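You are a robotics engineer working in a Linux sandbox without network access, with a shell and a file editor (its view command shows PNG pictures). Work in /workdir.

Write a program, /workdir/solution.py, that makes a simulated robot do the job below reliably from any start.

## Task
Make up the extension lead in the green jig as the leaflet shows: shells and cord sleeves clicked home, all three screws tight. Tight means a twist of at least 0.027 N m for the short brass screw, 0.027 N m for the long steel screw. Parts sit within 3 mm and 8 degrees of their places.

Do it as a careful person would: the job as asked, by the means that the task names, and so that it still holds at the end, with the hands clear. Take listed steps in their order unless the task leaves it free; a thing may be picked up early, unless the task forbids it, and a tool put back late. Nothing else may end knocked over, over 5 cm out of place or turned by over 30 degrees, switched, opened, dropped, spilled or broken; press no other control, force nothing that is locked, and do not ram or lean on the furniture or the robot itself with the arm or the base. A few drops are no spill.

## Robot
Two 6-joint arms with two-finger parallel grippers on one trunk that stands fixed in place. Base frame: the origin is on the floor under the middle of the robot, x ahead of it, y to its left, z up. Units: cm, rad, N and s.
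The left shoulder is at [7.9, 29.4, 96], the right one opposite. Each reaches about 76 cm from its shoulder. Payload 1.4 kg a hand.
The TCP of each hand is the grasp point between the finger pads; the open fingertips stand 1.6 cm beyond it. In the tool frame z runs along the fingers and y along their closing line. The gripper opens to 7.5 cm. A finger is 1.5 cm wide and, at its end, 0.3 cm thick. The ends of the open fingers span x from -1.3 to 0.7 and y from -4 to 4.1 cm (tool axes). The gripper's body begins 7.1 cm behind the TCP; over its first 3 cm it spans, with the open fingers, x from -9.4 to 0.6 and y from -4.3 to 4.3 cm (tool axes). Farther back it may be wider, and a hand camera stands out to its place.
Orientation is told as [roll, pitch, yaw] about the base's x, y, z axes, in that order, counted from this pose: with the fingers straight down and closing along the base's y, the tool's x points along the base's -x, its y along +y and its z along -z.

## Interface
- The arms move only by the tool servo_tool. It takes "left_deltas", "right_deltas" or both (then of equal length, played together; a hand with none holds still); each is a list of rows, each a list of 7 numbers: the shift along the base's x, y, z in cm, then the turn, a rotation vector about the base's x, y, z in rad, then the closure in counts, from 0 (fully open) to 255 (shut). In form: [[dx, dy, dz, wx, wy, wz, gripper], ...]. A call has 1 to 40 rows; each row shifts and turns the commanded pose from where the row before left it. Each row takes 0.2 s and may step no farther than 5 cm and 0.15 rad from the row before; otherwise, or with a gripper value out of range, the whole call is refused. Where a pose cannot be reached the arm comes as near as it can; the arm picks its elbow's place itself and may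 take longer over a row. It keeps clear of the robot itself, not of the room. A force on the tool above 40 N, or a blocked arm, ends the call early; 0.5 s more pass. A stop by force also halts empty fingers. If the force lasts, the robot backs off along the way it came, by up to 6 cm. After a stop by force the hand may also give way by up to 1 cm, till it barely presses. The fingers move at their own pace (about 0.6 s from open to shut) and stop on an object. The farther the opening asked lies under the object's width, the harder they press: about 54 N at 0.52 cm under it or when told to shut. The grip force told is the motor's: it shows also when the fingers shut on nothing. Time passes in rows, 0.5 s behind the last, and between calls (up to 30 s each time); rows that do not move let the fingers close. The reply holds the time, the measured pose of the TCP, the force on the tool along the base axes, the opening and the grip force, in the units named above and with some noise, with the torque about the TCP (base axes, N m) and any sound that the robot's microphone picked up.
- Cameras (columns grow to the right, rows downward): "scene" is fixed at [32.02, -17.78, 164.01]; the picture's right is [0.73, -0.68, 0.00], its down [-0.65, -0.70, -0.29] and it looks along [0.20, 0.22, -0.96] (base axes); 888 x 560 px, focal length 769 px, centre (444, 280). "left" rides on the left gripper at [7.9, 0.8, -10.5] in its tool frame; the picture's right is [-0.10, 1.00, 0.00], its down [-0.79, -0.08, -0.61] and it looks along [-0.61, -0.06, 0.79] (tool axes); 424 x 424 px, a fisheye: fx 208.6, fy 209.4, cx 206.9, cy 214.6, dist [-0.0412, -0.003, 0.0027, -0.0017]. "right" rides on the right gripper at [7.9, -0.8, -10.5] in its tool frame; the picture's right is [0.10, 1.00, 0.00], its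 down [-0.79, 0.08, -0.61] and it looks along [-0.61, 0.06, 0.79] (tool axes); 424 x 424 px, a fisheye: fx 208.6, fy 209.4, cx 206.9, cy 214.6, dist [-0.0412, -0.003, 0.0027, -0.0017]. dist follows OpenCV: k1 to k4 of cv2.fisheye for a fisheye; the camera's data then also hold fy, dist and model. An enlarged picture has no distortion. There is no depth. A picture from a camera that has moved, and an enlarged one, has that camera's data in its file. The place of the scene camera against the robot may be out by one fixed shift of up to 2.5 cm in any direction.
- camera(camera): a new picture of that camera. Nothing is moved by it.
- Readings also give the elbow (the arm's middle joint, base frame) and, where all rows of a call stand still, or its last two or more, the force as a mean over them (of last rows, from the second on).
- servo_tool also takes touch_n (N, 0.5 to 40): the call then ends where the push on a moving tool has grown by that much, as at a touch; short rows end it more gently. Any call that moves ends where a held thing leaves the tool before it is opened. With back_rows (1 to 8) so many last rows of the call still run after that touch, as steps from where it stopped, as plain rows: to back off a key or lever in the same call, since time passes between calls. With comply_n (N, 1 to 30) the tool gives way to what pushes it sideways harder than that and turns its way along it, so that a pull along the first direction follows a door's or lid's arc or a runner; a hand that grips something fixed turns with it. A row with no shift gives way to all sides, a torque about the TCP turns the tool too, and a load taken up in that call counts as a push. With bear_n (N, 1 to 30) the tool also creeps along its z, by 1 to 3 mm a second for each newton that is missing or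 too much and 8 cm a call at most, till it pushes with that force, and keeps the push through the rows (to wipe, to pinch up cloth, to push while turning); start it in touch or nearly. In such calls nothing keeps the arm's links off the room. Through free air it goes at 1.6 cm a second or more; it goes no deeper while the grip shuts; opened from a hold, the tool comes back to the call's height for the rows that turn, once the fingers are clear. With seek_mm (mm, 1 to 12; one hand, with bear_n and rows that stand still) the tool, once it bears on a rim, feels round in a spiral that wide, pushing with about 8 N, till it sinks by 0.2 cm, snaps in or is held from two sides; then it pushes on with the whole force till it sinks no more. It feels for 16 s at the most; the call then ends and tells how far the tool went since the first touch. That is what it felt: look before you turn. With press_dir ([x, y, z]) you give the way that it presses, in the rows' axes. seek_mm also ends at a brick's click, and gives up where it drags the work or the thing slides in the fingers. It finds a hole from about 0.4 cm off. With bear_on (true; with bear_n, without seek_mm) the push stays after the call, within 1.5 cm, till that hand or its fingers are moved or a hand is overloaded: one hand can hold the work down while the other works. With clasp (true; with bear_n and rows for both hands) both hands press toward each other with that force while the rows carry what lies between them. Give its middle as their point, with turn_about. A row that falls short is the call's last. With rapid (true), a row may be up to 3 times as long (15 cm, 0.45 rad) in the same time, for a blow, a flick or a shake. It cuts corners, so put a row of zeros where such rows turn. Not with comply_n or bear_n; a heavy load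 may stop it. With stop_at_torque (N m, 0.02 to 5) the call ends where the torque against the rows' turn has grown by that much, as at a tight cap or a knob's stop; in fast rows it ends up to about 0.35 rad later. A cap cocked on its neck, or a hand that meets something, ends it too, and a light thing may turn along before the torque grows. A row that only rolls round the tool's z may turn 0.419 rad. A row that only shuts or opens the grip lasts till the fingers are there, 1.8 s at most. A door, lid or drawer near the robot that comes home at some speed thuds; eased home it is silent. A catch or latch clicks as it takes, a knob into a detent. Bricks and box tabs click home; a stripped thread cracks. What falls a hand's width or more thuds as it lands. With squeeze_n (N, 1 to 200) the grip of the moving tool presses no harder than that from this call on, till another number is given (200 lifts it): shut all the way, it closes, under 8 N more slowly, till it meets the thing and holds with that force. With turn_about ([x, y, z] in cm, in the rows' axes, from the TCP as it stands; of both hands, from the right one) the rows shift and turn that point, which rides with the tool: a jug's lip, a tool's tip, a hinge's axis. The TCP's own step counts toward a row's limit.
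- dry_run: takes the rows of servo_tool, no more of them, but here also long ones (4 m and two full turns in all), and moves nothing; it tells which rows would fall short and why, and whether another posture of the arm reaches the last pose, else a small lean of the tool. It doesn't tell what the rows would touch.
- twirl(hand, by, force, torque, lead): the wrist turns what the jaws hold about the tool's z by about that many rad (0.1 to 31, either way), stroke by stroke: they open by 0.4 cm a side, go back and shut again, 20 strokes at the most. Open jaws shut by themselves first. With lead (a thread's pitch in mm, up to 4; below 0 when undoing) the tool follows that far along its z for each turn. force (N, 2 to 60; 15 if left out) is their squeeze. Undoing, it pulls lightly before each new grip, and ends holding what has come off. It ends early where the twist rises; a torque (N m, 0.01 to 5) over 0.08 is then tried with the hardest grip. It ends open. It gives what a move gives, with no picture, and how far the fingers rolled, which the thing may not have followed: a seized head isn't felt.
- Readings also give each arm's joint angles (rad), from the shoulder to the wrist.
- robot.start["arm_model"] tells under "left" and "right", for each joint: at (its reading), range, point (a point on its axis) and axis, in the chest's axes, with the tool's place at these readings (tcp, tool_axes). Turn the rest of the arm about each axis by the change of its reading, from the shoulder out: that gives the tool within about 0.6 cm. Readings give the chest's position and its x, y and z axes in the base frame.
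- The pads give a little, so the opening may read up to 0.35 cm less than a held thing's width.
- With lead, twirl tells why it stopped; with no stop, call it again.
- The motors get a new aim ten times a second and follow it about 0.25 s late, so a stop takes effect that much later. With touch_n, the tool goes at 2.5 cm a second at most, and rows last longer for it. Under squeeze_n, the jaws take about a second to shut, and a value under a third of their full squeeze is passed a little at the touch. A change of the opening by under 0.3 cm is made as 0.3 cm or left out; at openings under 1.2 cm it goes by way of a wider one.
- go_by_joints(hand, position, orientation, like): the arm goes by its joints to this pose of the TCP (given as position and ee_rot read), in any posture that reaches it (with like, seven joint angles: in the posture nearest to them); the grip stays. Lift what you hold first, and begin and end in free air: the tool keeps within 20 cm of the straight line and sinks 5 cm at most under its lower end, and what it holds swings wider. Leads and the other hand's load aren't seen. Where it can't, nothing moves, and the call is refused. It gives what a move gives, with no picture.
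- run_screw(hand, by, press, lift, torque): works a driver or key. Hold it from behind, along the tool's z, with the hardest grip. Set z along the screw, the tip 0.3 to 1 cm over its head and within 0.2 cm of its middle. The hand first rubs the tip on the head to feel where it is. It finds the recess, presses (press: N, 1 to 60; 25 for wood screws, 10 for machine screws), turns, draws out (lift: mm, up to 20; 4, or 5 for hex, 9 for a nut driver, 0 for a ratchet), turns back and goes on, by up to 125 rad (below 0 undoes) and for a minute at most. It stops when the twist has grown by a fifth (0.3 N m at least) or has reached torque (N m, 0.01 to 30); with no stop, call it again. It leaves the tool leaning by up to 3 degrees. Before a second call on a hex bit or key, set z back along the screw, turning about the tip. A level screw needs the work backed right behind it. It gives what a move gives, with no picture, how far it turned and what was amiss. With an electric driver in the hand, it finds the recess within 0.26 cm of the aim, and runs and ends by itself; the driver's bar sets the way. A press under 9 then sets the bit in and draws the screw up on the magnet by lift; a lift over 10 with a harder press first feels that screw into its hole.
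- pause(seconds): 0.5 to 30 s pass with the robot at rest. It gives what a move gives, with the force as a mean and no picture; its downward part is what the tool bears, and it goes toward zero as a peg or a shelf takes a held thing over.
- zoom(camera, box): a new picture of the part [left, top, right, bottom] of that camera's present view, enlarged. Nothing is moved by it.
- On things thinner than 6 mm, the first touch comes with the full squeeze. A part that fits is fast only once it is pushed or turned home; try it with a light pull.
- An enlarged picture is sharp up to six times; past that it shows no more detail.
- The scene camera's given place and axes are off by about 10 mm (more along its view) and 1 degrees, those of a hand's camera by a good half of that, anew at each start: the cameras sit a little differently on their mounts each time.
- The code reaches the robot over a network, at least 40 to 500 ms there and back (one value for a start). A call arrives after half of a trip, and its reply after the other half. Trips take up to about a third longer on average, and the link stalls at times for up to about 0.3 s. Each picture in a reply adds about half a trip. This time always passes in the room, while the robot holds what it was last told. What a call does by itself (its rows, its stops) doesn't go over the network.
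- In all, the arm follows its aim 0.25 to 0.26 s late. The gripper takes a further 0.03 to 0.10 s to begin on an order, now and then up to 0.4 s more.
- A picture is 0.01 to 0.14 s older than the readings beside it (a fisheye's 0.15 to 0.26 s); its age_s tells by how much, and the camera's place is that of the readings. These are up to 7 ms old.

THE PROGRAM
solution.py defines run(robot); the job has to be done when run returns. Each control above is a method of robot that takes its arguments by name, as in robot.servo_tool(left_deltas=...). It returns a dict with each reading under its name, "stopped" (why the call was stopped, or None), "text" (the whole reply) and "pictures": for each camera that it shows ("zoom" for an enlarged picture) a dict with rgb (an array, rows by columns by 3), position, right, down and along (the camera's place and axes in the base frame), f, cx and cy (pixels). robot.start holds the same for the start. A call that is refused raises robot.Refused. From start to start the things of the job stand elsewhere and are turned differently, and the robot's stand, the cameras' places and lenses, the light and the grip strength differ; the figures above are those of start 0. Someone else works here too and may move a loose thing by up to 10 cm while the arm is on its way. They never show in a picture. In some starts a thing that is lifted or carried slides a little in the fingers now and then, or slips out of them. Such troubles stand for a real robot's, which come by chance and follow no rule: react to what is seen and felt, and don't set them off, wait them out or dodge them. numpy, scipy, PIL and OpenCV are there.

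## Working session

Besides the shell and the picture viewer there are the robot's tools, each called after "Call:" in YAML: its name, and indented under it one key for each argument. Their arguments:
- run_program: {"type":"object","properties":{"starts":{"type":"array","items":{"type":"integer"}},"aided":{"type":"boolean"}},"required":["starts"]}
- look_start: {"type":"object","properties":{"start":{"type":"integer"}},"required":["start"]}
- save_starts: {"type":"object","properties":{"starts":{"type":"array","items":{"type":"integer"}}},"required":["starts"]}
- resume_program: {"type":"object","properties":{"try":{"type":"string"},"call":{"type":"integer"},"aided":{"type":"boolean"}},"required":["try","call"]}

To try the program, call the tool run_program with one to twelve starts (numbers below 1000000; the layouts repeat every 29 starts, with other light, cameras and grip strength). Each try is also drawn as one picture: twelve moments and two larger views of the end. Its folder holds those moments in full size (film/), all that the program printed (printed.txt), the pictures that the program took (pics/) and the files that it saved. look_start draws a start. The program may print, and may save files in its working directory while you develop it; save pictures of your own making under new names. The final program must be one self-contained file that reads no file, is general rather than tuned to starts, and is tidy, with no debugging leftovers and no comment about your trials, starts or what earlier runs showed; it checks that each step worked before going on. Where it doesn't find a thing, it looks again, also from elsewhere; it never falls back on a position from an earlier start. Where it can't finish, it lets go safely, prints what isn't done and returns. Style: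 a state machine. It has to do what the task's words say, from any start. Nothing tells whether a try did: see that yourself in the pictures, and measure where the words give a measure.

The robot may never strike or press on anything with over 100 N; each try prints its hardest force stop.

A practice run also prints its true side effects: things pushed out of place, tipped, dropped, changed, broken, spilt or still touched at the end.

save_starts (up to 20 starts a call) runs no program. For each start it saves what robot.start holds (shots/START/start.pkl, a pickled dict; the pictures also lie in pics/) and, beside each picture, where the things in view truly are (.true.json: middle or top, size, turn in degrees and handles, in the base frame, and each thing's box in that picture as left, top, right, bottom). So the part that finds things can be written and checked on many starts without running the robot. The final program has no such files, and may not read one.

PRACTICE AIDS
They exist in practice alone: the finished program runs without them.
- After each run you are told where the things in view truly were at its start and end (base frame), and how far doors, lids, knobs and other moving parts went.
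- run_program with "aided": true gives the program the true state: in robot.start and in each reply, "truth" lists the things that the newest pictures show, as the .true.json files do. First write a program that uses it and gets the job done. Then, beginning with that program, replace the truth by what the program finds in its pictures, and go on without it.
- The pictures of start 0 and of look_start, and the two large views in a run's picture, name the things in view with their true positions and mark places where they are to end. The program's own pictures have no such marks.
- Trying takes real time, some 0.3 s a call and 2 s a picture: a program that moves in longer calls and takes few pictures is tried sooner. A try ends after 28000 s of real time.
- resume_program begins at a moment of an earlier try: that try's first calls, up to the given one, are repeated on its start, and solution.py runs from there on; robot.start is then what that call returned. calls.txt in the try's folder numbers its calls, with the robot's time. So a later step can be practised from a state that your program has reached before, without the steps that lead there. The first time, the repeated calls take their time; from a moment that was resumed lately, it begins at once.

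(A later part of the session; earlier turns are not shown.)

```bash
cd /workdir && awk '{n=substr($1,2)+0} n>=205' runs/079_start43/log.txt | cut -c1-200 | grep -vE 'sight' | head -70; cat src/cell.py
```

```text
[206 555s] look #63 r 0.60/0.65 u2=13 jig:0.63/2791(103) cream_lower:0.63/4217(116) f:0.74/315(33) | c:-0.02,0.04,0.06,-0.7,0.1,0.1 h:0.02,0.07,-0.02,-0.1,-0.1,-0.1
[212 562s] look #64 r 0.59/0.63 u2=8 jig:0.63/2839(102) cream_lower:0.62/4191(112) f:0.73/304(31) | c:0.00,0.00,0.00,-0.0,0.0,0.1 h:-0.01,-0.01,0.00,-0.0,0.0,0.0
[219 574s] put (array([-0.033, -0.007, -0.128]), array([-0.   , -0.   ,  0.001])) [-0.105  1.101 -0.194]
[223 578s] look #65 r 0.57/0.62 u2=5 jig:0.59/3561(98) cream_lower:0.61/4422(111) f:0.88/245(35) | c:0.02,-0.04,0.15,-0.9,0.1,-0.0 j:0.01,-0.01,0.00,0.0,0.0,-0.0 h:-0.00,-0.01,-0.00,0.0,0.0,-0.0
[223 578s] seat cream lower shell [ 0.021 -0.044  0.148 -0.015  0.002 -0.   ]
[223 578s] == CHECK cream lower shell real 326 cpu 163
[223 578s] TRUE [-0.  -2.6  2.   0.   0. ] est [ 0.03 -2.64  2.  ]
[223 578s] check cream lower shell [ 0.021 -0.044  0.148 -0.015  0.002 -0.   ] 0.187
[223 578s] == PRESS cream lower shell real 326 cpu 163
[227 590s] look #66 r 0.68 u2=6 jig:0.73/1290(64) cream_lower:0.66/2696(66) | c:-0.00,0.00,0.00,0.1,0.0,-0.0 j:0.01,0.01,0.00,0.0,0.0,-0.0
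[229 593s] look #67 r 0.69 u2=2 jig:0.74/1249(65) cream_lower:0.66/2682(67) | c:-0.00,0.00,-0.00,0.1,0.0,-0.0
[237 606s] press 6 [-0.034 -1.302 10.712] [-0.341 -2.598  1.575]
[238 608s] press 11 [-0.205 -0.302 14.937] [-0.266 -2.602  1.45 ]
[239 610s] press 15 [-0.591  1.548 19.125] [-0.305 -2.614  1.332]
[240 612s] SOUND heard: snap
[240 612s] press 18 [-0.25  -0.252 20.897] [-0.334 -2.661  1.168]
[241 614s] press 21 [-0.36   1.789 23.72 ] [-0.312 -2.776  1.022]
[244 621s] == NEXT white lower shell real 354 cpu 166
[244 621s] TRUE [-0.  -2.6  1.9  0.   0. ] est [ 0.01 -2.59  1.85]
[244 621s] == PICK white lower shell real 354 cpu 166
[244 621s] route white lower shell 2.01
[244 621s] PICK right tilt=[24.  4.] x=[-0.9 -0. ] open=3.84 cost=0.97 gT=[-0.04 -0.1   1.84] w=2.74 drop=0.00 [-11.5   7.    0.6   0.    0.    0. ]
[247 633s] spotter 1.587
[251 639s] look #68 r 0.67/0.59 u2=39 jig:0.60/739(42) white_lower:0.65/4330(115) f:0.82/277(34) f:0.62/284(23) | w:-0.04,0.04,0.02,-0.4,0.1,0.1 h:0.02,0.07,-0.10,-0.2,0.1,-0.3 h:-0.28,-0.30,0.05,0.5,
[261 654s] look #69 r 0.20/0.41 u2=23 jig:0.47/704(24) white_lower:0.20/4295(-11) f:0.04/278(-13) f:0.17/286(-5) | w:-0.00,0.00,0.00,-0.0,-0.0,-0.0 h:-0.02,0.00,-0.02,-0.0,0.0,0.0 h:-0.28,-0.21,0.08,0
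[261 654s] look #70 r 0.59/0.40 u2=27 jig:0.47/704(23) white_lower:0.52/4086(63) f:0.04/278(-13) f:0.17/286(-5) | w:-0.01,1.02,0.02,-0.5,-0.5,-0.4 h:-0.02,0.00,-0.02,-0.0,0.0,-0.0 h:-0.27,-0.20,0.10,0
[268 674s] shut [-1.222 -2.939  1.277  0.081  0.     0.037] 0.0 2.74 14.3
[274 683s] trouble the fingers missed the white lower shell
[274 683s] == RECOVER white lower shell real 389 cpu 176
[278 694s] look #71 r 0.73 u2=4 jig:0.66/436(33) | h:-0.07,-0.10,0.06,0.0,-0.0,0.1
[282 700s] look #72 r 0.71 u2=17 jig:0.71/838(52) | h:0.04,0.21,0.07,0.0,0.3,-0.0
[287 714s] look #73 l 0.67 u2=3 jig:0.64/726(42) | h:0.04,-0.04,0.02,-0.1,0.1,0.0
[288 714s] closeups #74
[288 714s] examined #75 l 0.21/0.10/0.14 u2=8 white_lower:0.15/7809(-48) | w:-0.07,-0.45,-0.03,0.9,-2.6,4.2 [-51]
[288 714s] found white lower shell -17.164 1.0 [-11.622   7.609   0.613  -0.002  -0.052   0.069]
[291 722s] look #76 l 0.58 u2=2 jig:0.53/574(27) | h:0.06,0.11,0.04,-0.1,0.1,-0.1
[292 722s] clues white lower shell [(53, -11, 5)]
[295 729s] look #77 l 0.64 u2=2 jig:0.62/808(41) | h:0.02,0.12,0.01,-0.1,0.0,-0.1
[300 743s] look #78 r 0.68 u2=7 jig:0.68/994(52) | h:0.13,-0.10,-0.01,0.1,0.2,0.1
[304 750s] look #79 r 0.56 u2=7 jig:0.60/1079(43) | h:-0.01,0.16,0.13,-0.3,0.1,-0.0
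[305 750s] closeups #80
[305 750s] examined #81 l 0.66/0.68/0.61 u2=7 white_lower:0.65/8114(193) | w:-0.18,-0.06,0.10,13.4,-1.7,-1.1 [190, -22]
[305 750s] found white lower shell 63.447 1.0 [-11.424   5.138   0.402   0.235  -0.014   0.108]
[305 750s] == PICK white lower shell real 431 cpu 193
[305 750s] route white lower shell 0.475
[305 750s] PICK right tilt=[10. 13.] x=[-1.  -0.2] open=3.84 cost=0.25 gT=[-0.02  0.    1.86] w=2.74 drop=0.00 [-11.42   5.14   0.4   13.47  -0.8    6.17]
[307 770s] spotter 1.865
[313 780s] look #82 r 0.66/0.62 u2=27 jig:0.60/539(39) white_lower:0.66/4453(124) f:0.82/271(34) f:0.47/401(17) | w:-0.00,-0.01,0.01,0.2,-0.3,-0.2 h:-0.05,0.02,0.01,-0.3,-0.1,0.0 h:0.11,0.13,-0.02,-0.
[317 785s] look #83 r 0.64/0.62 u2=13 jig:0.62/505(40) white_lower:0.66/4346(124) f:0.84/328(40) f:0.47/401(17) | w:0.00,0.00,-0.00,-0.0,-0.0,0.0 h:-0.00,-0.01,-0.00,-0.1,0.0,0.0 h:-0.03,0.05,-0.02,-0
[325 798s] shut [ 0.022  0.125  0.143 -0.003  0.002 -0.002] 2.76 2.74 15.6
[329 803s] look #84 r 0.62/0.57 u2=24 jig:0.73/510(52) white_lower:0.58/4017(96) f:0.71/341(32) f:0.51/422(20) | w:0.13,0.02,0.02,1.7,0.1,1.4 h:-0.00,-0.01,0.01,-0.0,-0.0,0.0 h:0.04,0.05,0.01,-0.1,-0.
[329 803s] == ROUTE white lower shell real 458 cpu 197
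[329 803s] step SEAT 0.783 False
[329 803s] == SEAT white lower shell real 459 cpu 197
[329 803s] PUT right tilt=[12. -2.] x=[-1.  0.] open=3.84 cost=0.54 gT=[-0.21  0.04  1.7 ] w=2.74 drop=0.30 [2.2 3.2 1.4 0.  0.  0. ]
[330 808s] spotter 1.973
[334 814s] look #85 r 0.67/0.62 u2=30 jig:0.74/2310(126) white_lower:0.58/4033(98) f:0.84/321(40) f:0.49/382(18) | w:-0.00,0.00,-0.00,-0.1,0.0,-0.0 j:-0.00,-0.00,0.00,0.0,0.0,-0.1 h:0.04,0.04,-0.00,-0
[342 824s] look #86 r 0.67/0.60 u2=12 jig:0.72/2318(122) white_lower:0.58/4003(98) f:0.87/316(41) f:0.46/377(16) | w:-0.00,0.00,-0.00,-0.0,-0.0,-0.0 j:-0.00,-0.00,0.00,-0.0,0.0,-0.0 h:0.00,0.00,-0.00,
[350 836s] put (array([ 0.003, -0.057, -0.07 ]), array([ 0.002, -0.001, -0.002])) [-0.604  0.998 -0.201]
[355 842s] look #87 r 0.71/0.63 u2=13 jig:0.71/2677(123) white_lower:0.67/4280(125) f:0.89/219(33) f:0.51/216(13) | w:0.03,-0.02,0.17,0.0,-0.2,-0.0 j:0.05,0.00,-0.00,-0.0,0.0,-0.1 h:-0.00,0.00,0.01,0.
[355 842s] seat white lower shell [ 0.033 -0.018  0.169  0.    -0.004 -0.001]
[355 842s] == CHECK white lower shell real 486 cpu 201
[355 842s] TRUE [2.2 3.2 1.9 0.  0. ] est [2.29 3.2  1.91]
[355 842s] check white lower shell [ 0.033 -0.018  0.169  0.    -0.004 -0.001] 0.177
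[355 842s] == PRESS white lower shell real 486 cpu 201
[361 854s] look #88 r 0.75 u2=3 jig:0.80/1277(74) white_lower:0.71/2171(71) | w:0.00,-0.00,0.00,0.1,-0.0,0.0
[367 862s] look #89 r 0.75 u2=1 jig:0.81/1207(73) white_lower:0.69/1939(66) | w:0.00,0.00,0.00,0.0,-0.0,0.0
[379 880s] press 6 [ 0.223 -1.28   9.075] [1.723 3.256 1.981]
[380 882s] press 11 [-0.334  0.367 13.54 ] [1.736 3.087 1.808]
[381 884s] SOUND heard: snap
from grips import *

# ---------------------------------------------------------------- the work place as the robot knows it

HOMES = {
    "cream lower shell": shift(-20.5, 7.2, 0.6), "white lower shell": shift(-11.5, 7.0, 0.6),
    "white upper shell": shift(-11.5, 0.8, 0.6), "black sleeve": shift(14.8, -2.6, 1.05),
    "white sleeve": shift(14.8, 3.2, 1.05), "screwdriver": shift(*DRIVER_STAND[:2], 0.0),
}
ROOM = Solid([], plain=[box(-70, 60, -30, 12.5, -8, TABLE_Z), box(-70, 60, 12.5, 40, -8, 11)])
ROOM.outline = ROOM.outline[np.abs(ROOM.outline[:, 1] - 12.5) < 0.01]
JIG_SLAB = Solid([], plain=[box(-7.5, 7.5, -6.2, 6.2, 0, JIG_CLEAR)])
BERTH = 3.5


class Part(Body):
    def __init__(self, kind, T):
        super().__init__(T, SOLIDS[kind])
        self.kind, self.turns = kind, 0.0

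    def face_up(self):
        """Turn a screw about its own axis, which changes nothing, till its x points upward."""
        if self.kind.endswith("screw"):
            back = pose(rz(-np.arctan2(self.world[2, 1], self.world[2, 0])))
            self.T, self.cov = self.T @ inv(back), adjoint(back) @ self.cov @ adjoint(back).T

    def proud(self, seat):
        """How far the highest corner of its underside stands over where it would in the seat (a pose on the board)."""
        underside = self.solid.corners[self.solid.corners[:, 2] < self.solid.low[2] + 0.05]
        return (apply(inv(seat) @ self.world, underside) - underside)[:, 2].max()


def cheapest(options, judge, limit=np.inf, patience=12):
    """Judge the (lower bound, item) options in their order, till none is likely to beat the best (cost, result) or the limit."""
    best, idle = (np.inf, None), 0
    for bound, item in sorted(options, key=lambda option: option[0]):
        if bound >= min(best[0], limit) - 0.15 or idle > patience:
            break
        result = judge(item)
        if result and result[0] < best[0]:
            best, idle = result, 0
        elif result and best[1] is not None:
            idle += 1
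    return best


def gap(movers, things, reach=0.5):
    """The least distance, up to the reach, between solids at given poses and the things."""
    least = reach
    for thing in things:
        back, B = inv(thing.world), thing.solid
        for T, A in movers:
            T = back @ T
            middle, half = T[:3, :3] @ A.middle + T[:3, 3], np.abs(T[:3, :3]) @ (A.high - A.middle) + least
            low, high = middle - half, middle + half
            if (low < B.high).all() and (high > B.low).all():
                least = B.nearest(apply(T, A.outline), least)
                least = A.nearest(apply(inv(T), B.outline[((B.outline > low) & (B.outline < high)).all(1)]), least)
                if least < 0:
                    return least
    return least


def jig_guess(shot):
    """The pose that the jig has if it is the largest green patch, level and facing the robot; or None."""
    red, yellow = np.moveaxis(chroma(shot.image) - shot.cast, 2, 0)
    mask = ((red < -0.16) & (np.abs(yellow) < 0.17) & (shot.image[..., 1] < 190)).astype(np.uint8)
    mask = cv2.morphologyEx(mask, cv2.MORPH_OPEN, np.ones((5, 5), np.uint8))
    outlines = cv2.findContours(mask, cv2.RETR_EXTERNAL, cv2.CHAIN_APPROX_NONE)[0]
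    if not outlines:
        return None
    rays, eye = shot.rays(max(outlines, key=cv2.contourArea)[:, 0]), shot.camera.world[:3, 3]
    if len(rays) < 50 or rays[:, 2].max() > -0.05:
        return None
    middle, (a, b), angle = cv2.minAreaRect((100 * rays[:, :2] / -rays[:, 2:]).astype(np.float32))
    drop = 100 * (15.0 + 12.4) / (a + b)
    yaw = wrap(np.radians(angle + (90 if a < b else 0)) + np.pi / 2, np.pi) - np.pi / 2
    return pose(rz(yaw), np.r_[eye[:2] + np.array(middle) * drop / 100, eye[2] - drop - JIG_TOP])


class Cell:
    """The arms and all known bodies; every pose is told in the board's frame."""

    def __init__(self, robot):
        self.robot = robot
        self.arms = {side: Arm(robot, side) for side in SIDES}
        self.board, self.jig = Part("board", np.eye(4)), Part("jig", np.eye(4))
        self.room, self.jig_slab = Body(np.eye(4), ROOM), Body(np.eye(4), JIG_SLAB, self.jig)
        self.parts, self.last_seen, self.false_leads, self.berth, self.dragged = [], {}, [], BERTH, np.zeros(3)

    def other(self, arm):
        return self.arms["left" if arm.side == "right" else "right"]

    @property
    def clicks(self):
        return sum(arm.clicks for arm in self.arms.values())

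    @property
    def things(self):
        return [self.board, self.jig] + self.parts

    @property
    def screens(self):
        return self.things + [body for arm in self.arms.values() for body in [arm.hand] + arm.fingers]

    def obstacles(self, *but):
        """All that stands or lies about, but these."""
        carried = [arm.held for arm in self.arms.values()]
        return [b for b in self.things + [self.room, self.jig_slab] if b not in but and b not in carried]

    def note(self, *what):
        """A hook for following the program's work."""

    # ---- looking

    def calibrate_camera(self, arm):
        """Find the camera's true place on the hand from its view of the fingers at three openings."""
        views = []
        for opening in (4.0, 1.2, OPEN):
            arm.grip(opening)
            shot = arm.picture(apply(arm.T, (0, 0, 0.3)), 3.0 + opening / 4)
            fingers = [Body(f.T, f.solid, arm.hand) for f in arm.fingers]
            views.append((shot, fingers, fingers))
        arm.camera.T = arm.told_mount
        arm.camera.doubt((0.4, 0.4, 0.8, 0.009, 0.009, 0.009), anew=True)
        fit = Fit(views, [arm.camera]).search(8).keep()
        self.note("camera", arm, fit)
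        arm.cast = np.median(chroma(np.vstack([shot.image[silhouette(shot, fingers) > 0] for shot, fingers, _ in views])), axis=0)
        return fit.share() > 0.48

    def find_board(self, arm):
        """Find the jig and the board from where the arm is, and place the arm's base by them."""
        guess = jig_guess(arm.picture(apply(arm.camera.world, (0, -6, 20)), 15))
        if guess is not None:
            guess = jig_guess(arm.picture(guess[:3, 3], 14))
        if guess is None:
            return False
        shot, seen, held = arm.picture(apply(guess, (-6, 0, 0)), 22), [self.board, self.jig], arm.T
        arm.hand.T = inv(guess) @ held
        arm.hand.doubt((1.0, 1.0, 1.5, 0.05, 0.05, 0.05), np.eye(4), anew=True)
        arm.hand.doubt((0, 0, 2.0, 0, 0, 0), arm.camera.world)
        fit = Fit([(shot, seen, seen + arm.fingers)], [arm.hand]).search(10)
        self.note("board", arm, fit)
        seen_at, base = arm.T, arm.T @ inv(held)
        found = fit.share() > 0.48 and base[2, 2] > 0.985
        if found:
            upright = rz(np.arctan2(base[1, 0], base[0, 0]))
            arm.base = pose(upright, -upright @ inv(base)[:3, 3])
            arm.P[:6, :6] = np.diag([3.0, 3.0, 3.0, 0.008, 0.008, 0.1]) ** 2
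        arm.predict()
        if found:
            fit = Fit([(shot, seen, seen + arm.fingers)], [arm.hand])
            fit.set(np.linalg.solve(fit.roots[0], twist(inv(arm.T) @ seen_at)))
            fit.solve((2.5, 1.6, 1.0)).keep()
            arm.learn()
        return found

    def fit(self, shots, free=(), search=False):
        """Place the hands and the free bodies by the (arm, picture) pairs; with search, the first of those may be far off."""
        known = [b for b in self.things if b in free or np.trace(b.cov) < 0.1]
        hands = [arm.hand for arm in self.arms.values()] + [shot.camera for _, shot in shots] + [self.jig] * (self.jig not in free)

        def views(but=()):
            return [(shot, [b for b in known + self.other(arm).fingers if not set(but) & set(b.line())], self.screens) for arm, shot in shots]

        fit = Fit(views(), list(free) + hands)
        if not search:
            fit.solve((6, 4, 2.5, 1.6, 1.0))
        if search or fit.share() < 0.48:
            fit.undo()
            Fit(views(free[:1]), list(free[1:]) + hands).search()
            for body in free[:1]:
                seen = [b for b in self.screens if body in b.line() and b.solid.points.size]
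                Fit([(shot, seen, self.screens) for _, shot in shots], [body]).search()
            fit.adopt().solve((2.5, 1.6, 1.0))
        self.note("look", shots[0][0], fit)
        return fit

    def accept(self, fit):
        fit.keep()
        for arm in self.arms.values():
            arm.learn()

    def look(self, arm, point, radius, free=(), search=False):
        """Take a picture, and place the hand and the free bodies by it if it shows them well enough."""
        for _ in range(2):
            fit = self.fit([(arm, arm.picture(point, radius))], free, search)
            if fit.share() > 0.42:
                self.accept(fit)
                return True
            fit.undo()
        return False

    def jog_jig(self, spread=0.05):
        """Allow for the loose jig having slid."""
        self.jig.doubt((spread, spread, 0, 0, 0, 0.1 * spread))

    def find_jig(self, arm):
        cov = self.jig.cov
        self.jog_jig(0.9)
        if not self.look(arm, self.jig.middle, 12, [self.jig], True):
            self.jig.cov = cov

    def calibrate_fingers(self, arm):
        """Let the other hand's camera see the fingertips over the jig, to tell how far ahead of their own camera they are."""
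        point = np.array([-2.0, -2.6, 4.0])
        poses = [pose(rz(yaw) @ ry(-pitch) @ DOWN, point + (0, 0, TIP_Z)) for pitch in (0.1, 0.4, 0.7) for yaw in (1.57, 1.0, 2.1)]
        T = max(poses, key=lambda T: min(slack(arm.joints_for(T)), 0.2))
        arm.grip(2.5)
        self.go(arm, T)
        self.look(arm, point - (0, 0, 2), 7)
        if self.post_spotter(arm, point, T):
            jaw = Body(np.eye(4), None, arm.hand).doubt((0.03, 0.03, 0.2, 0, 0, 0), arm.camera.world)
            for finger in arm.fingers:
                finger.parent = jaw
            fit = self.fit([(each, each.picture(point - (0, 0, 1), 5)) for each in (self.other(arm), arm)], [jaw], True)
            for finger in arm.fingers:
                finger.parent = arm.hand
            if min(fit.share(finger) for finger in arm.fingers) > 0.3:
                self.accept(fit)
                arm.move_fingers(jaw.T)
            else:
                fit.undo()

    # ---- moving about

    def lifted(self, arm, q, height):
        """A posture with the hand that much higher, drawn in toward the shoulder where it must be."""
        T = raised(forward(arm.side, q), height)
        inward = -rz(q[0])[:, 0]
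        for pull in np.arange(0, 12, 0.5):
            higher = inverse(arm.side, shift(*pull * inward) @ T)
            if higher is not None and higher[2] > min(q[2], 0.5):
                return np.clip(higher, Q_LOW + 0.01, Q_HIGH - 0.01)
        return q

    def rooms(self, arm):
        """A function that tells a posture's room to the things round the hand, and to the other arm."""
        other = self.other(arm)
        things, there = self.obstacles() + other.bodies + [other.held] * (other.held is not None), other.balls(other.q)
        return lambda q: np.array([gap(arm.solids(arm.pose_at(q), loaded=True), things, 1.5), apart(arm.balls(q), there)])

    def ways(self, arm, q):
        """Postures to pass on the way to one: ever higher over the board, then more and more round about."""
        levels, random = [arm.pose_at(end)[2, 3] for end in (arm.q, q)], np.random.default_rng(0)

        def over(height):
            return [self.lifted(arm, end, min(levels) + height - z) if min(levels) + height > z else end for end, z in zip((arm.q, q), levels)]

        yield from map(over, (0, 2, 4.5, 8, 13, 18))
        for k in range(120):
            first, last = over((0, 2, 6)[k % 3])
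            via = np.mean([first, last] + [PARKED] * (k % 4), axis=0) + random.normal(0, 0.1 + k / 300, 6)
            if slack(via) > 0.1 and 0.8 < via[2] < 2.1 and forward(arm.side, via)[0, 3] > 22:
                yield [first, via, last]

    def travel(self, arm, q):
        """Take the arm to a posture, over whatever stands between and round the other arm."""
        room, best = self.rooms(arm), (np.inf, None)
        ends = [(room(posture), arm.pose_at(posture)[:3, 3]) for posture in (arm.q, q)]

        def shortfall(path):
            worst = 0.0
            for a, b in zip(path[:-1], path[1:]):
                count = int(np.abs(b - a) @ (45, 45, 30, 24, 17, 9) / 1.5) + 1
                for posture in np.linspace(a, b, count + 1)[1:]:
                    tip = arm.pose_at(posture)[:3, 3]
                    need = np.min([(1.5, self.berth)] + [free + np.linalg.norm(tip - end) * np.array([0.35, 0.2]) for free, end in ends], axis=0)
                    worst = max(worst, ((need - room(posture)) * (1, 0.3)).max())
                    if worst >= best[0]:
                        return worst
            return worst

        for vias in self.ways(arm, q):
            best = min(best, (shortfall([arm.q] + vias + [q]), vias), key=lambda way: way[0])
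            if best[0] < 0.15:
                break
        self.note("travel" if best[0] < 0.15 and len(best[1]) == 2 else "detour", arm.side, best[0], len(best[1]), ends[0][0], ends[1][0])
        if arm.follow(best[1] + [q]):
            raise Stuck("the %s arm was stopped on its way" % arm.side)

    def make_room(self, arm):
        """Move an arm away from the other, joint by joint."""
        room, path = self.rooms(arm), [arm.q]
        while len(path) < 8 and room(path[-1])[1] < self.berth:
            steps = [path[-1] + sign * step for step in np.diag([0.04, 0.04, 0.06, 0.08, 0.1, 0.15]) for sign in (1, -1, 0)]
            path.append(max((q for q in steps if slack(q) >= min(0.03, slack(arm.q))), key=lambda q: room(q) @ (5, 1)))
        if len(path) > 1:
            arm.follow(path[1:])

    def park(self, arm, way=()):
        """Fold an arm away, and swing it outward as far as these postures of the other arm ask."""
        busy = [self.other(arm).balls(q) for q in way]
        for swing in (0, 0.3, 0.6):
            q = PARKED + (SIDES[arm.side] * swing, 0, 0, 0, 0, 0)
            if all(apart(arm.balls(q), balls) >= self.berth for balls in busy):
                break
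        if np.abs(arm.q - q).max() > 0.1:
            self.travel(arm, q)

    def go(self, arm, T):
        """Take the hand to a pose, with the other arm out of the way."""
        q, other = arm.joints_for(T), self.other(arm)
        if slack(q) < 0:
            raise Stuck("out of the %s arm's reach" % arm.side)
        way = np.linspace(arm.q, q, 10)
        there = other.balls(other.q)
        if any(apart(arm.balls(p), there) < self.berth or gap(arm.solids(arm.pose_at(p), loaded=True), other.bodies, 4) < 4 for p in way):
            self.park(other, way[5:])
        self.travel(arm, q)

    def vantages(self, arm, point, distances, above=0.32):
        """Poses of the hand from which its camera sees the point clear of the fingers, each with the ray."""
        aim = unit(arm.camera.T[:3, :3] @ (0, -above, 1))
        for heading, tilt, distance in product(np.radians(np.arange(0, 360, 20)), np.radians([8, 20, 32, 44, 56, 68]), distances):
            R = rz(heading) @ ry(np.arctan2(-aim[0], aim[2]) - tilt) @ DOWN
            T = pose(R, point - distance * R @ aim - R @ arm.camera.T[:3, 3])
            q = arm.joints_for(T)
            if slack(q) > 0.08 and q[2] > 0.65:
                yield T, q, R @ aim

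    def visible(self, eye, points, solids, grow=0.1):
        """The share of the points that none of the (pose, solid) pairs hides."""
        hidden = [solid.hides(apply(inv(T), eye), apply(inv(T), points), grow) for T, solid in solids]
        return 1 - np.any(hidden, axis=0).mean() if hidden else 1.0

    def vantage(self, arm, point, distance, unlike=(), above=0.32, points=None):
        """The cost and pose of a hand that sees the point, or the points, from that far and from other sides than these rays."""
        if points is None:
            points = point + box(-1, 1, -1, 1, 0, 0)
            screens = [b for b in self.parts if b.kind == "screwdriver" and np.linalg.norm(b.middle - point) > 1]
        else:
            screens = self.obstacles(self.room, self.jig_slab)

        def judge(item):
            cost, T = item
            seen = self.visible((T @ arm.camera.T)[:3, 3], points, [(b.world, b.solid) for b in screens], 0)
            return gap(arm.solids(T, loaded=True), self.obstacles(), 1.5) >= 1.5 and (cost + 3 * (1 - seen), T)

        options = [(np.arccos(-ray[2]) ** 2 + 3 * sum(np.exp((ray @ seen - 1) / 0.12) for seen in unlike)
                    + 0.08 * np.abs(q - arm.q).sum(), T) for T, q, ray in self.vantages(arm, point, [distance], above)]
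        return cheapest([(option[0], option) for option in options], judge, patience=30)

    def post_spotter(self, arm, point, T, points=None, sweep=()):
        """Bring the other hand to see the point across the view that this hand has from T, clear of the sweep's poses too."""
        other = self.other(arm)
        if other.held is not None:
            return False
        own = unit(point - (T @ arm.camera.T)[:3, 3])
        points = point + box(-0.6, 0.6, -0.6, 0.6, -0.3, -0.1) if points is None else points
        working = [Body(*pair) for pair in arm.solids(T) + arm.solids(raised(T, 3))]
        swept = [Body(*pair) for each in sweep for pair in arm.solids(each)]
        tall = [(b.world, b.solid) for b in self.parts if b.kind == "screwdriver" and b is not arm.held]
        postures = [arm.q] + [arm.joints_for(each) for each in (T, raised(T, 3), *sweep)]
        busy = [arm.balls(q) for q in postures if q is not None]
        options = list(self.vantages(other, point, (20, 26, 33, 40)))
        here = apply(inv(other.camera.world), point)
        if np.linalg.norm(unit(here)[:2] - (0, -0.3)) < 0.3 and here[2] < 36:
            options.append((other.T, other.q, unit(point - other.camera.world[:3, 3])))

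        def judge(option):
            cost, pose_, q = option
            if min(apart(other.balls(q, OPEN), balls) for balls in busy) < self.berth:
                return None
            solids = other.solids(pose_, OPEN)
            if gap(solids, self.obstacles(), 2) < 2 or gap(solids, working, 4.5) < 4.5 or gap(solids, swept, 2.5) < 2.5:
                return None
            return cost + 1.5 * (1 - self.visible((pose_ @ other.camera.T)[:3, 3], points, arm.solids(T) + solids[:2] + tall)), q

        costs = [1.5 * (ray @ own) ** 2 + 0.02 * np.linalg.norm(point - (pose_ @ other.camera.T)[:3, 3]) + 0.3 * (q is not other.q)
                 for pose_, q, ray in options]
        cost, q = cheapest([(c, (c, pose_, q)) for c, (pose_, q, _) in zip(costs, options)], judge)
        self.note("spotter", cost)
        if cost > 2.5:
            return False
        if other.opening < OPEN:
            other.grip(OPEN)
        if q is not other.q:
            self.travel(other, q)
        return True
```

View /workdir/pics/a.png

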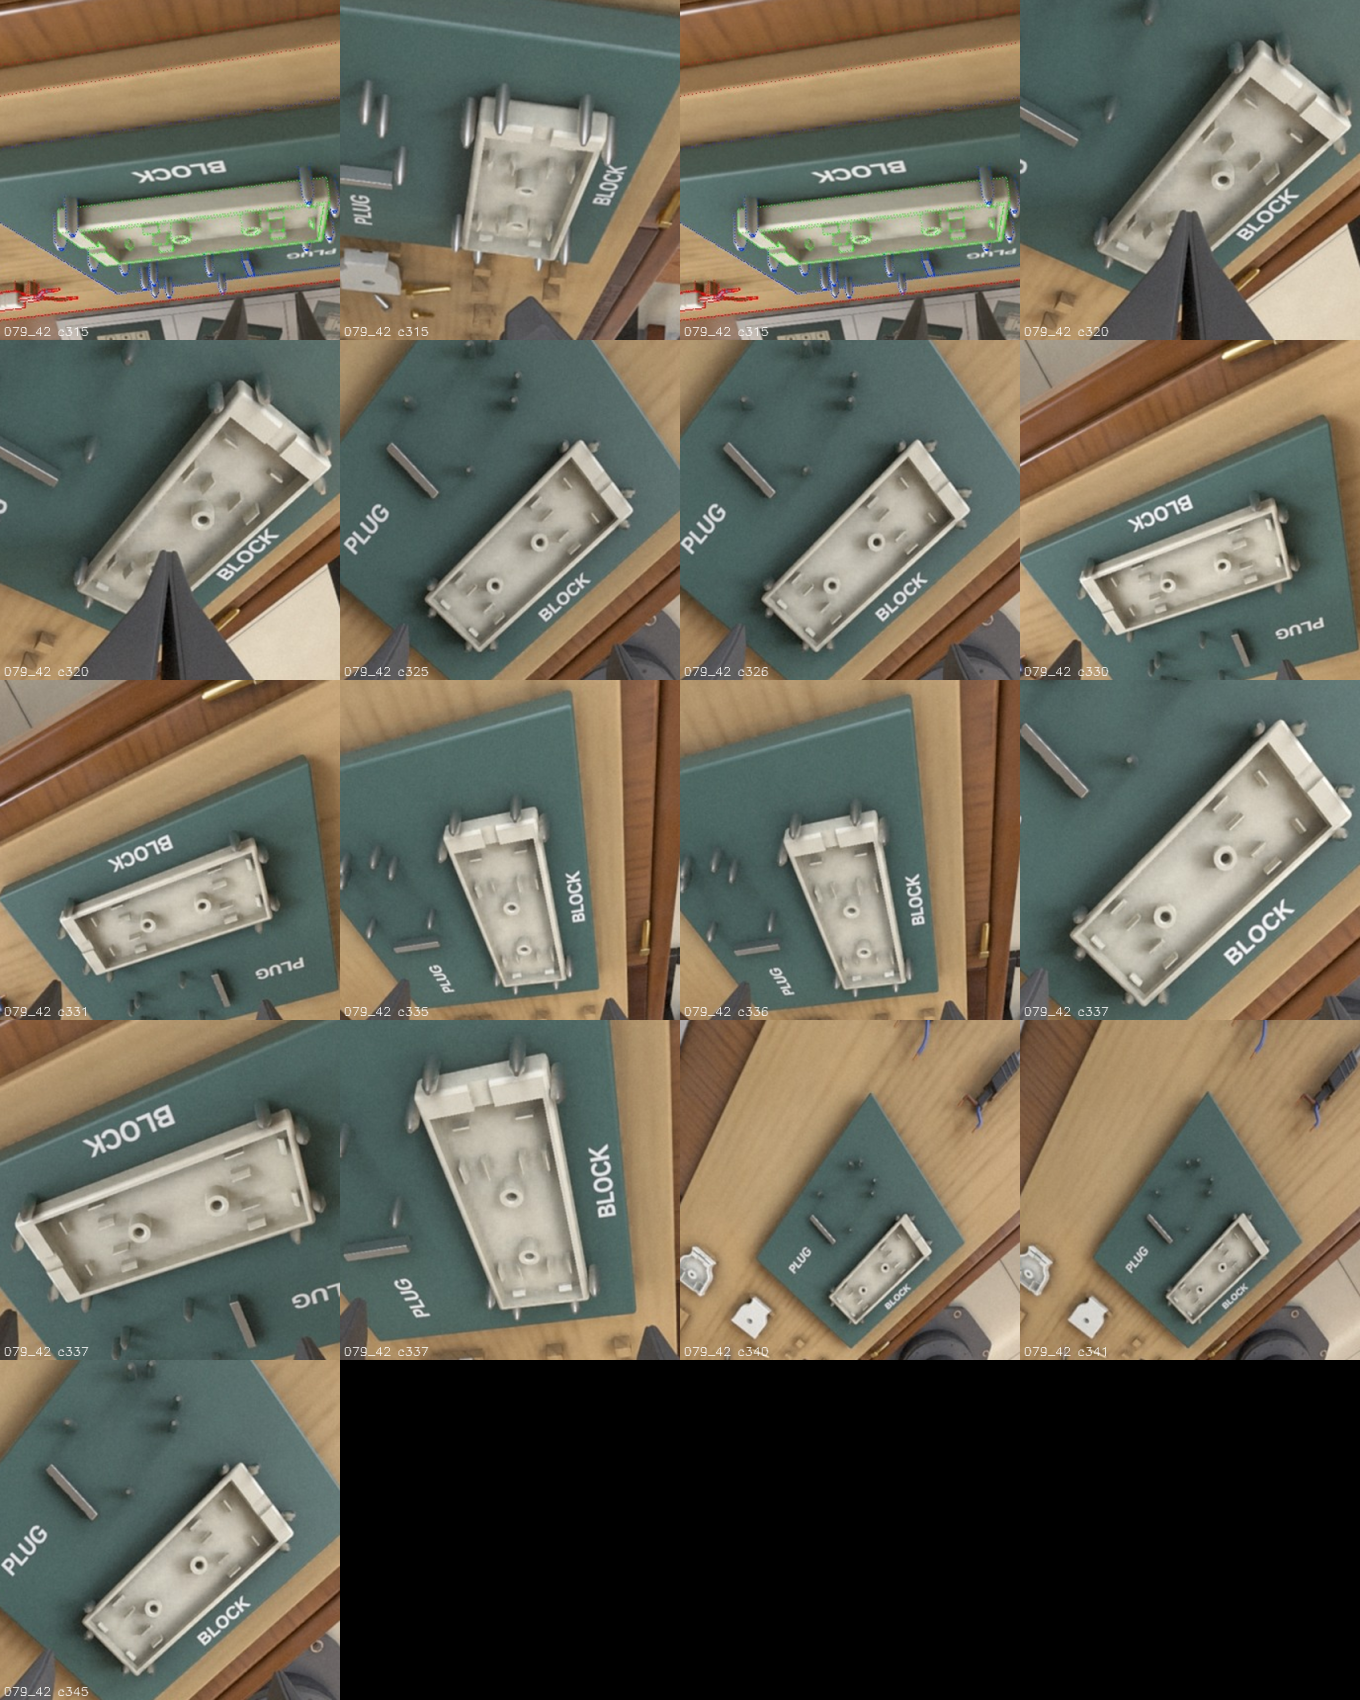

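```bash
cd /workdir && head -32 runs/079_start42/log.txt | cut -c1-220; awk '$1>=246 && $1<=274' runs/079_start43/trace.txt | cut -c1-230
```

```text
[0 0s] == REGISTER cream lower shell real 0 cpu 2
[7 8s] camera #1 l 0.71/0.52/0.66 u2=1 f:0.68/464(36) f:0.75/445(41) f:0.49/517(22) f:0.56/522(27) f:0.61/370(26) f:0.71/343(32) | h:0.07,0.18,-0.64,-0.0,0.1,-0.2
[11 12s] board #2 l 0.60 u2=1 jig:0.64/616(38) | h:0.15,-1.06,-1.64,-1.5,1.8,-1.3
[11 12s] == NEXT cream lower shell real 12 cpu 10
[11 12s] == REGISTER cream lower shell real 12 cpu 10
[18 27s] camera #3 r 0.74/0.53/0.65 u2=8 f:0.82/480(49) f:0.67/480(36) f:0.50/530(22) f:0.57/495(28) f:0.62/368(27) f:0.67/366(31) | h:-0.00,0.77,-1.35,-0.1,0.5,-0.2
[22 31s] board #4 r 0.61 u2=2 jig:0.67/676(43) | h:0.21,1.56,0.70,3.7,-0.3,0.7
[22 31s] == NEXT cream lower shell real 25 cpu 16
[22 31s] == LEARN cream lower shell real 25 cpu 16
[24 42s] look #5 r 0.00 u2=0  | 
[25 42s] look #6 r 0.00 u2=0  | 
[27 51s] look #7 r 0.00 u2=0  | 
[28 51s] look #8 r 0.00 u2=0  | 
[30 58s] look #9 r 0.00 u2=0  | 
[31 58s] look #10 r 0.00 u2=0  | 
[33 64s] look #11 r 0.00 u2=0  | 
[34 64s] look #12 r 0.00 u2=0  | 
[34 64s] == NEXT cream lower shell real 40 cpu 21
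[34 64s] == LEARN cream lower shell real 40 cpu 21
[36 70s] look #13 l 0.66 u2=15 jig:0.63/673(39) f:0.49/91(6) | h:-0.97,1.06,-0.17,1.6,1.1,0.1 h:0.64,-0.09,-0.83,0.6,0.2,-0.2
[38 81s] look #14 l 0.60 u2=3 jig:0.40/39(2) | h:-0.24,0.10,0.01,-0.2,-0.5,0.1
[41 91s] look #15 l 0.66 u2=4 jig:0.63/1391(53) | h:-0.12,0.29,0.14,-0.5,0.3,0.2
[43 98s] look #16 l 0.55 u2=2  | h:0.19,-0.06,-0.06,-0.1,0.1,0.2
[46 105s] look #17 l 0.63 u2=2 jig:0.64/1778(57) | h:0.01,0.12,0.08,-0.1,0.0,0.0
[46 105s] spotter 1.711
[49 111s] look #18 r 0.00/0.68 u2=5 jig:0.66/1957(62) | h:0.01,-0.01,0.00,-0.0,-0.1,0.0
[53 125s] look #19 r 0.00 u2=0  | 
[54 125s] look #20 r 0.00 u2=0  | 
[54 125s] spotter 1.887
[58 133s] look #21 l 0.61/0.00 u2=21 jig:0.59/1896(51) f:0.68/397(33) f:0.80/219(28) | h:-0.16,0.01,0.19,0.0,0.0,0.0 h:-0.05,-0.02,-0.10,-0.4,0.1,-0.0 h:-0.27,-0.25,-0.14,-0.1,-0.2,-0.4
[58 133s] == NEXT cream lower shell real 72 cpu 36
[58 133s] == SURVEY cream lower shell real 72 cpu 36
246 l n19 cmd -32.34 -11.62   8.08 | got -32.11 -11.37   7.67 | lag  -0.32  -0.23   0.08 | F   0.1   1.8   0.4 | qlag   0.31  -0.37   0.17   0.33   0.45  -0.31 | at -46.60 -18.58  21.45 w7.48  
247 r n19 cmd -11.92   9.03  -0.90 | got -11.72   9.21  -0.42 | lag  -0.10  -0.01  -0.21 | F   0.3  -1.2   0.5 | qlag  -0.04   0.71  -0.79   0.16   0.52   0.08 | at -12.07   6.86   3.38 w3.79  
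248 l n19 cmd  14.75  19.16  -7.62 | got  14.16  18.84  -7.49 | lag   0.27   0.10  -0.05 | F  -0.6  -1.2   0.2 | qlag  -0.21   0.34  -0.30  -0.17  -0.28  -0.15 | at -32.66  -0.07  13.77 w7.48  
249 r n3  cmd  -0.11   0.02  -0.54 | got  -0.07  -0.04  -0.75 | lag  -0.14   0.05   0.00 | F  -0.5   2.1   0.1 | qlag   0.02   1.30  -2.54   1.45   0.38   0.16 | at -12.14   6.82   2.63 w3.79  
252 r n4  cmd  -0.31   0.48  -0.59 | got  -0.47   1.43   0.53 | lag   0.01  -0.84  -1.13 | F   0.3  -3.1   2.6 | qlag   0.15   1.93  -1.94   2.41   0.28  -0.12 | at -12.42   8.03   2.99 w3.79  
253 r n6  cmd   0.17  -0.95  -1.09 | got   0.24  -1.65  -1.87 | lag  -0.06  -0.14  -0.34 | F  -0.0   1.7  -0.7 | qlag   0.10   0.96  -1.31   0.86  -0.02  -0.11 | at -12.20   6.39   1.25 w3.79  
254 r n4  cmd  -0.03   0.54   0.51 | got   0.05   0.39   0.26 | lag  -0.14   0.00  -0.09 | F   0.4  -2.2  -0.0 | qlag   0.15   1.67  -3.30   1.89  -0.10  -0.09 | at -12.17   6.80   1.51 w3.79  
255 r n3  cmd  -0.06   0.17   0.27 | got  -0.09  -0.00  -0.04 | lag  -0.11   0.17   0.22 | F   0.6   1.8   1.1 | qlag   0.15   0.43  -1.44   0.61  -0.39  -0.08 | at -12.27   6.82   1.48 w3.79  
256 r n3  cmd   0.03   0.14   0.30 | got  -0.05   0.16   0.14 | lag  -0.02   0.15   0.38 | F  -1.1   3.1  -1.6 | qlag   0.02  -0.44   0.07  -0.05  -0.16  -0.01 | at -12.32   6.99   1.61 w3.79  
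257 r n2  cmd   0.07  -0.01   0.13 | got   0.03   0.13   0.32 | lag   0.01   0.01   0.19 | F  -1.4   2.7  -0.3 | qlag   0.01  -0.54   0.65  -0.22  -0.09  -0.06 | at -12.29   7.13   1.93 w3.79  
258 r n2  cmd   0.04  -0.08  -0.08 | got   0.13  -0.36  -0.43 | lag  -0.08   0.29   0.54 | F  -0.3   1.4  -0.2 | qlag   0.02   0.08  -1.27   0.54  -0.09  -0.00 | at -12.17   6.76   1.51 w3.79  
259 r n3  cmd  -0.06   0.20   0.27 | got  -0.14   0.41   0.91 | lag   0.00   0.09  -0.09 | F   0.5  -4.1   1.1 | qlag  -0.01   1.19  -2.25   1.13  -0.04   0.03 | at -12.31   7.18   2.40 w3.79  
262 r n5  cmd  -0.09   0.76  -0.06 | got  -0.03   0.03  -0.12 | lag  -0.05   0.90  -0.06 | F   4.4 -18.5   4.7 | qlag   0.00   0.00   0.00   0.00   0.00   0.00 | at -12.18   6.99   2.14 w3.83  
263 r n5  cmd  -0.04   0.71  -0.07 | got   0.22  -0.78  -0.99 | lag  -0.31   2.38   0.87 | F   7.5 -27.6   5.9 | qlag   0.00   0.00   0.00   0.00   0.00   0.00 | at -11.99   6.23   1.24 w3.81  
264 r n7  cmd  -0.18   1.17   0.00 | got   0.00   0.00   0.00 | lag  -0.49   3.56   0.87 | F   7.2 -27.7   6.0 | qlag   0.00   0.00   0.00   0.00   0.00   0.00 | at -11.99   6.23   1.24 w3.81  
265 r n7  cmd  -0.18   1.17   0.02 | got   0.01   0.01   0.00 | lag  -0.68   4.72   0.89 | F   6.4 -27.3   6.7 | qlag   0.00   0.00   0.00   0.00   0.00   0.00 | at -11.98   6.25   1.25 w3.81  
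266 r n7  cmd  -0.18   1.16   0.03 | got  -0.01   0.10  -0.03 | lag  -0.85   5.78   0.95 | F   7.7 -28.2   7.4 | qlag   0.00   0.00   0.00   0.00   0.00   0.00 | at -12.00   6.37   1.22 w3.79  
267 r n7  cmd  -0.18   1.08   0.04 | got   0.37  -1.28  -2.15 | lag  -1.39   8.14   3.15 | F   7.2 -21.2   6.3 | qlag   0.00   0.00   0.00   0.00   0.00   0.00 | at -11.65   5.09  -0.80 w3.79  
268 r n2  cmd   0.00   0.00   0.00 | got  -0.49   2.88   2.67 | lag  -0.90   5.26   0.48 | F   0.6  -1.6  -0.1 | qlag   0.00   0.00   0.00   0.00   0.00   0.00 | at -11.65   5.09  -0.80 w0.00  
269 r n2  cmd   0.00   0.00   0.00 | got  -0.34   1.04   2.25 | lag  -0.57   4.22  -1.77 | F   0.3  -0.6  -0.2 | qlag   0.00   0.00   0.00   0.00   0.00   0.00 | at -12.49   9.08   3.86 w3.79  
270 r n8  cmd  -0.00  -0.39   2.67 | got   0.27  -1.38   0.24 | lag  -0.84   5.21   0.66 | F  -0.1   1.4   0.5 | qlag   0.00   0.00   0.00   0.00   0.00   0.00 | at -12.24   7.69   4.19 w3.79  
271 r n7  cmd  -0.16   0.47   2.26 | got   0.61  -2.39  -1.96 | lag  -1.61   8.08   4.88 | F   4.6 -15.2  -0.2 | qlag   0.00   0.00   0.00   0.00   0.00   0.00 | at -11.64   5.28   2.42 w3.79  
272 r n12 cmd  -0.52   1.84   3.88 | got   0.31  -0.94  -1.66 | lag  -2.45  10.86  10.42 | F   2.2  -6.2  -1.8 | qlag   0.00   0.00   0.00   0.00   0.00   0.00 | at -11.33   4.33   0.84 w3.79  
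273 r n16 cmd  -0.70   2.33   5.39 | got  -0.61   2.51   4.31 | lag  -2.54  10.68  11.50 | F   0.5  -0.3  -0.7 | qlag   0.00   0.00   0.00   0.00   0.00   0.00 | at -11.33   4.33   0.84 w3.79  
274 r n16 cmd  -0.70   2.33   5.39 | got  -0.46   1.01   3.15 | lag  -2.78  12.00  13.73 | F   0.7  -0.3   0.3 | qlag   0.00   0.00   0.00   0.00   0.00   0.00 | at -11.33   4.33   0.84 w3.79  
```

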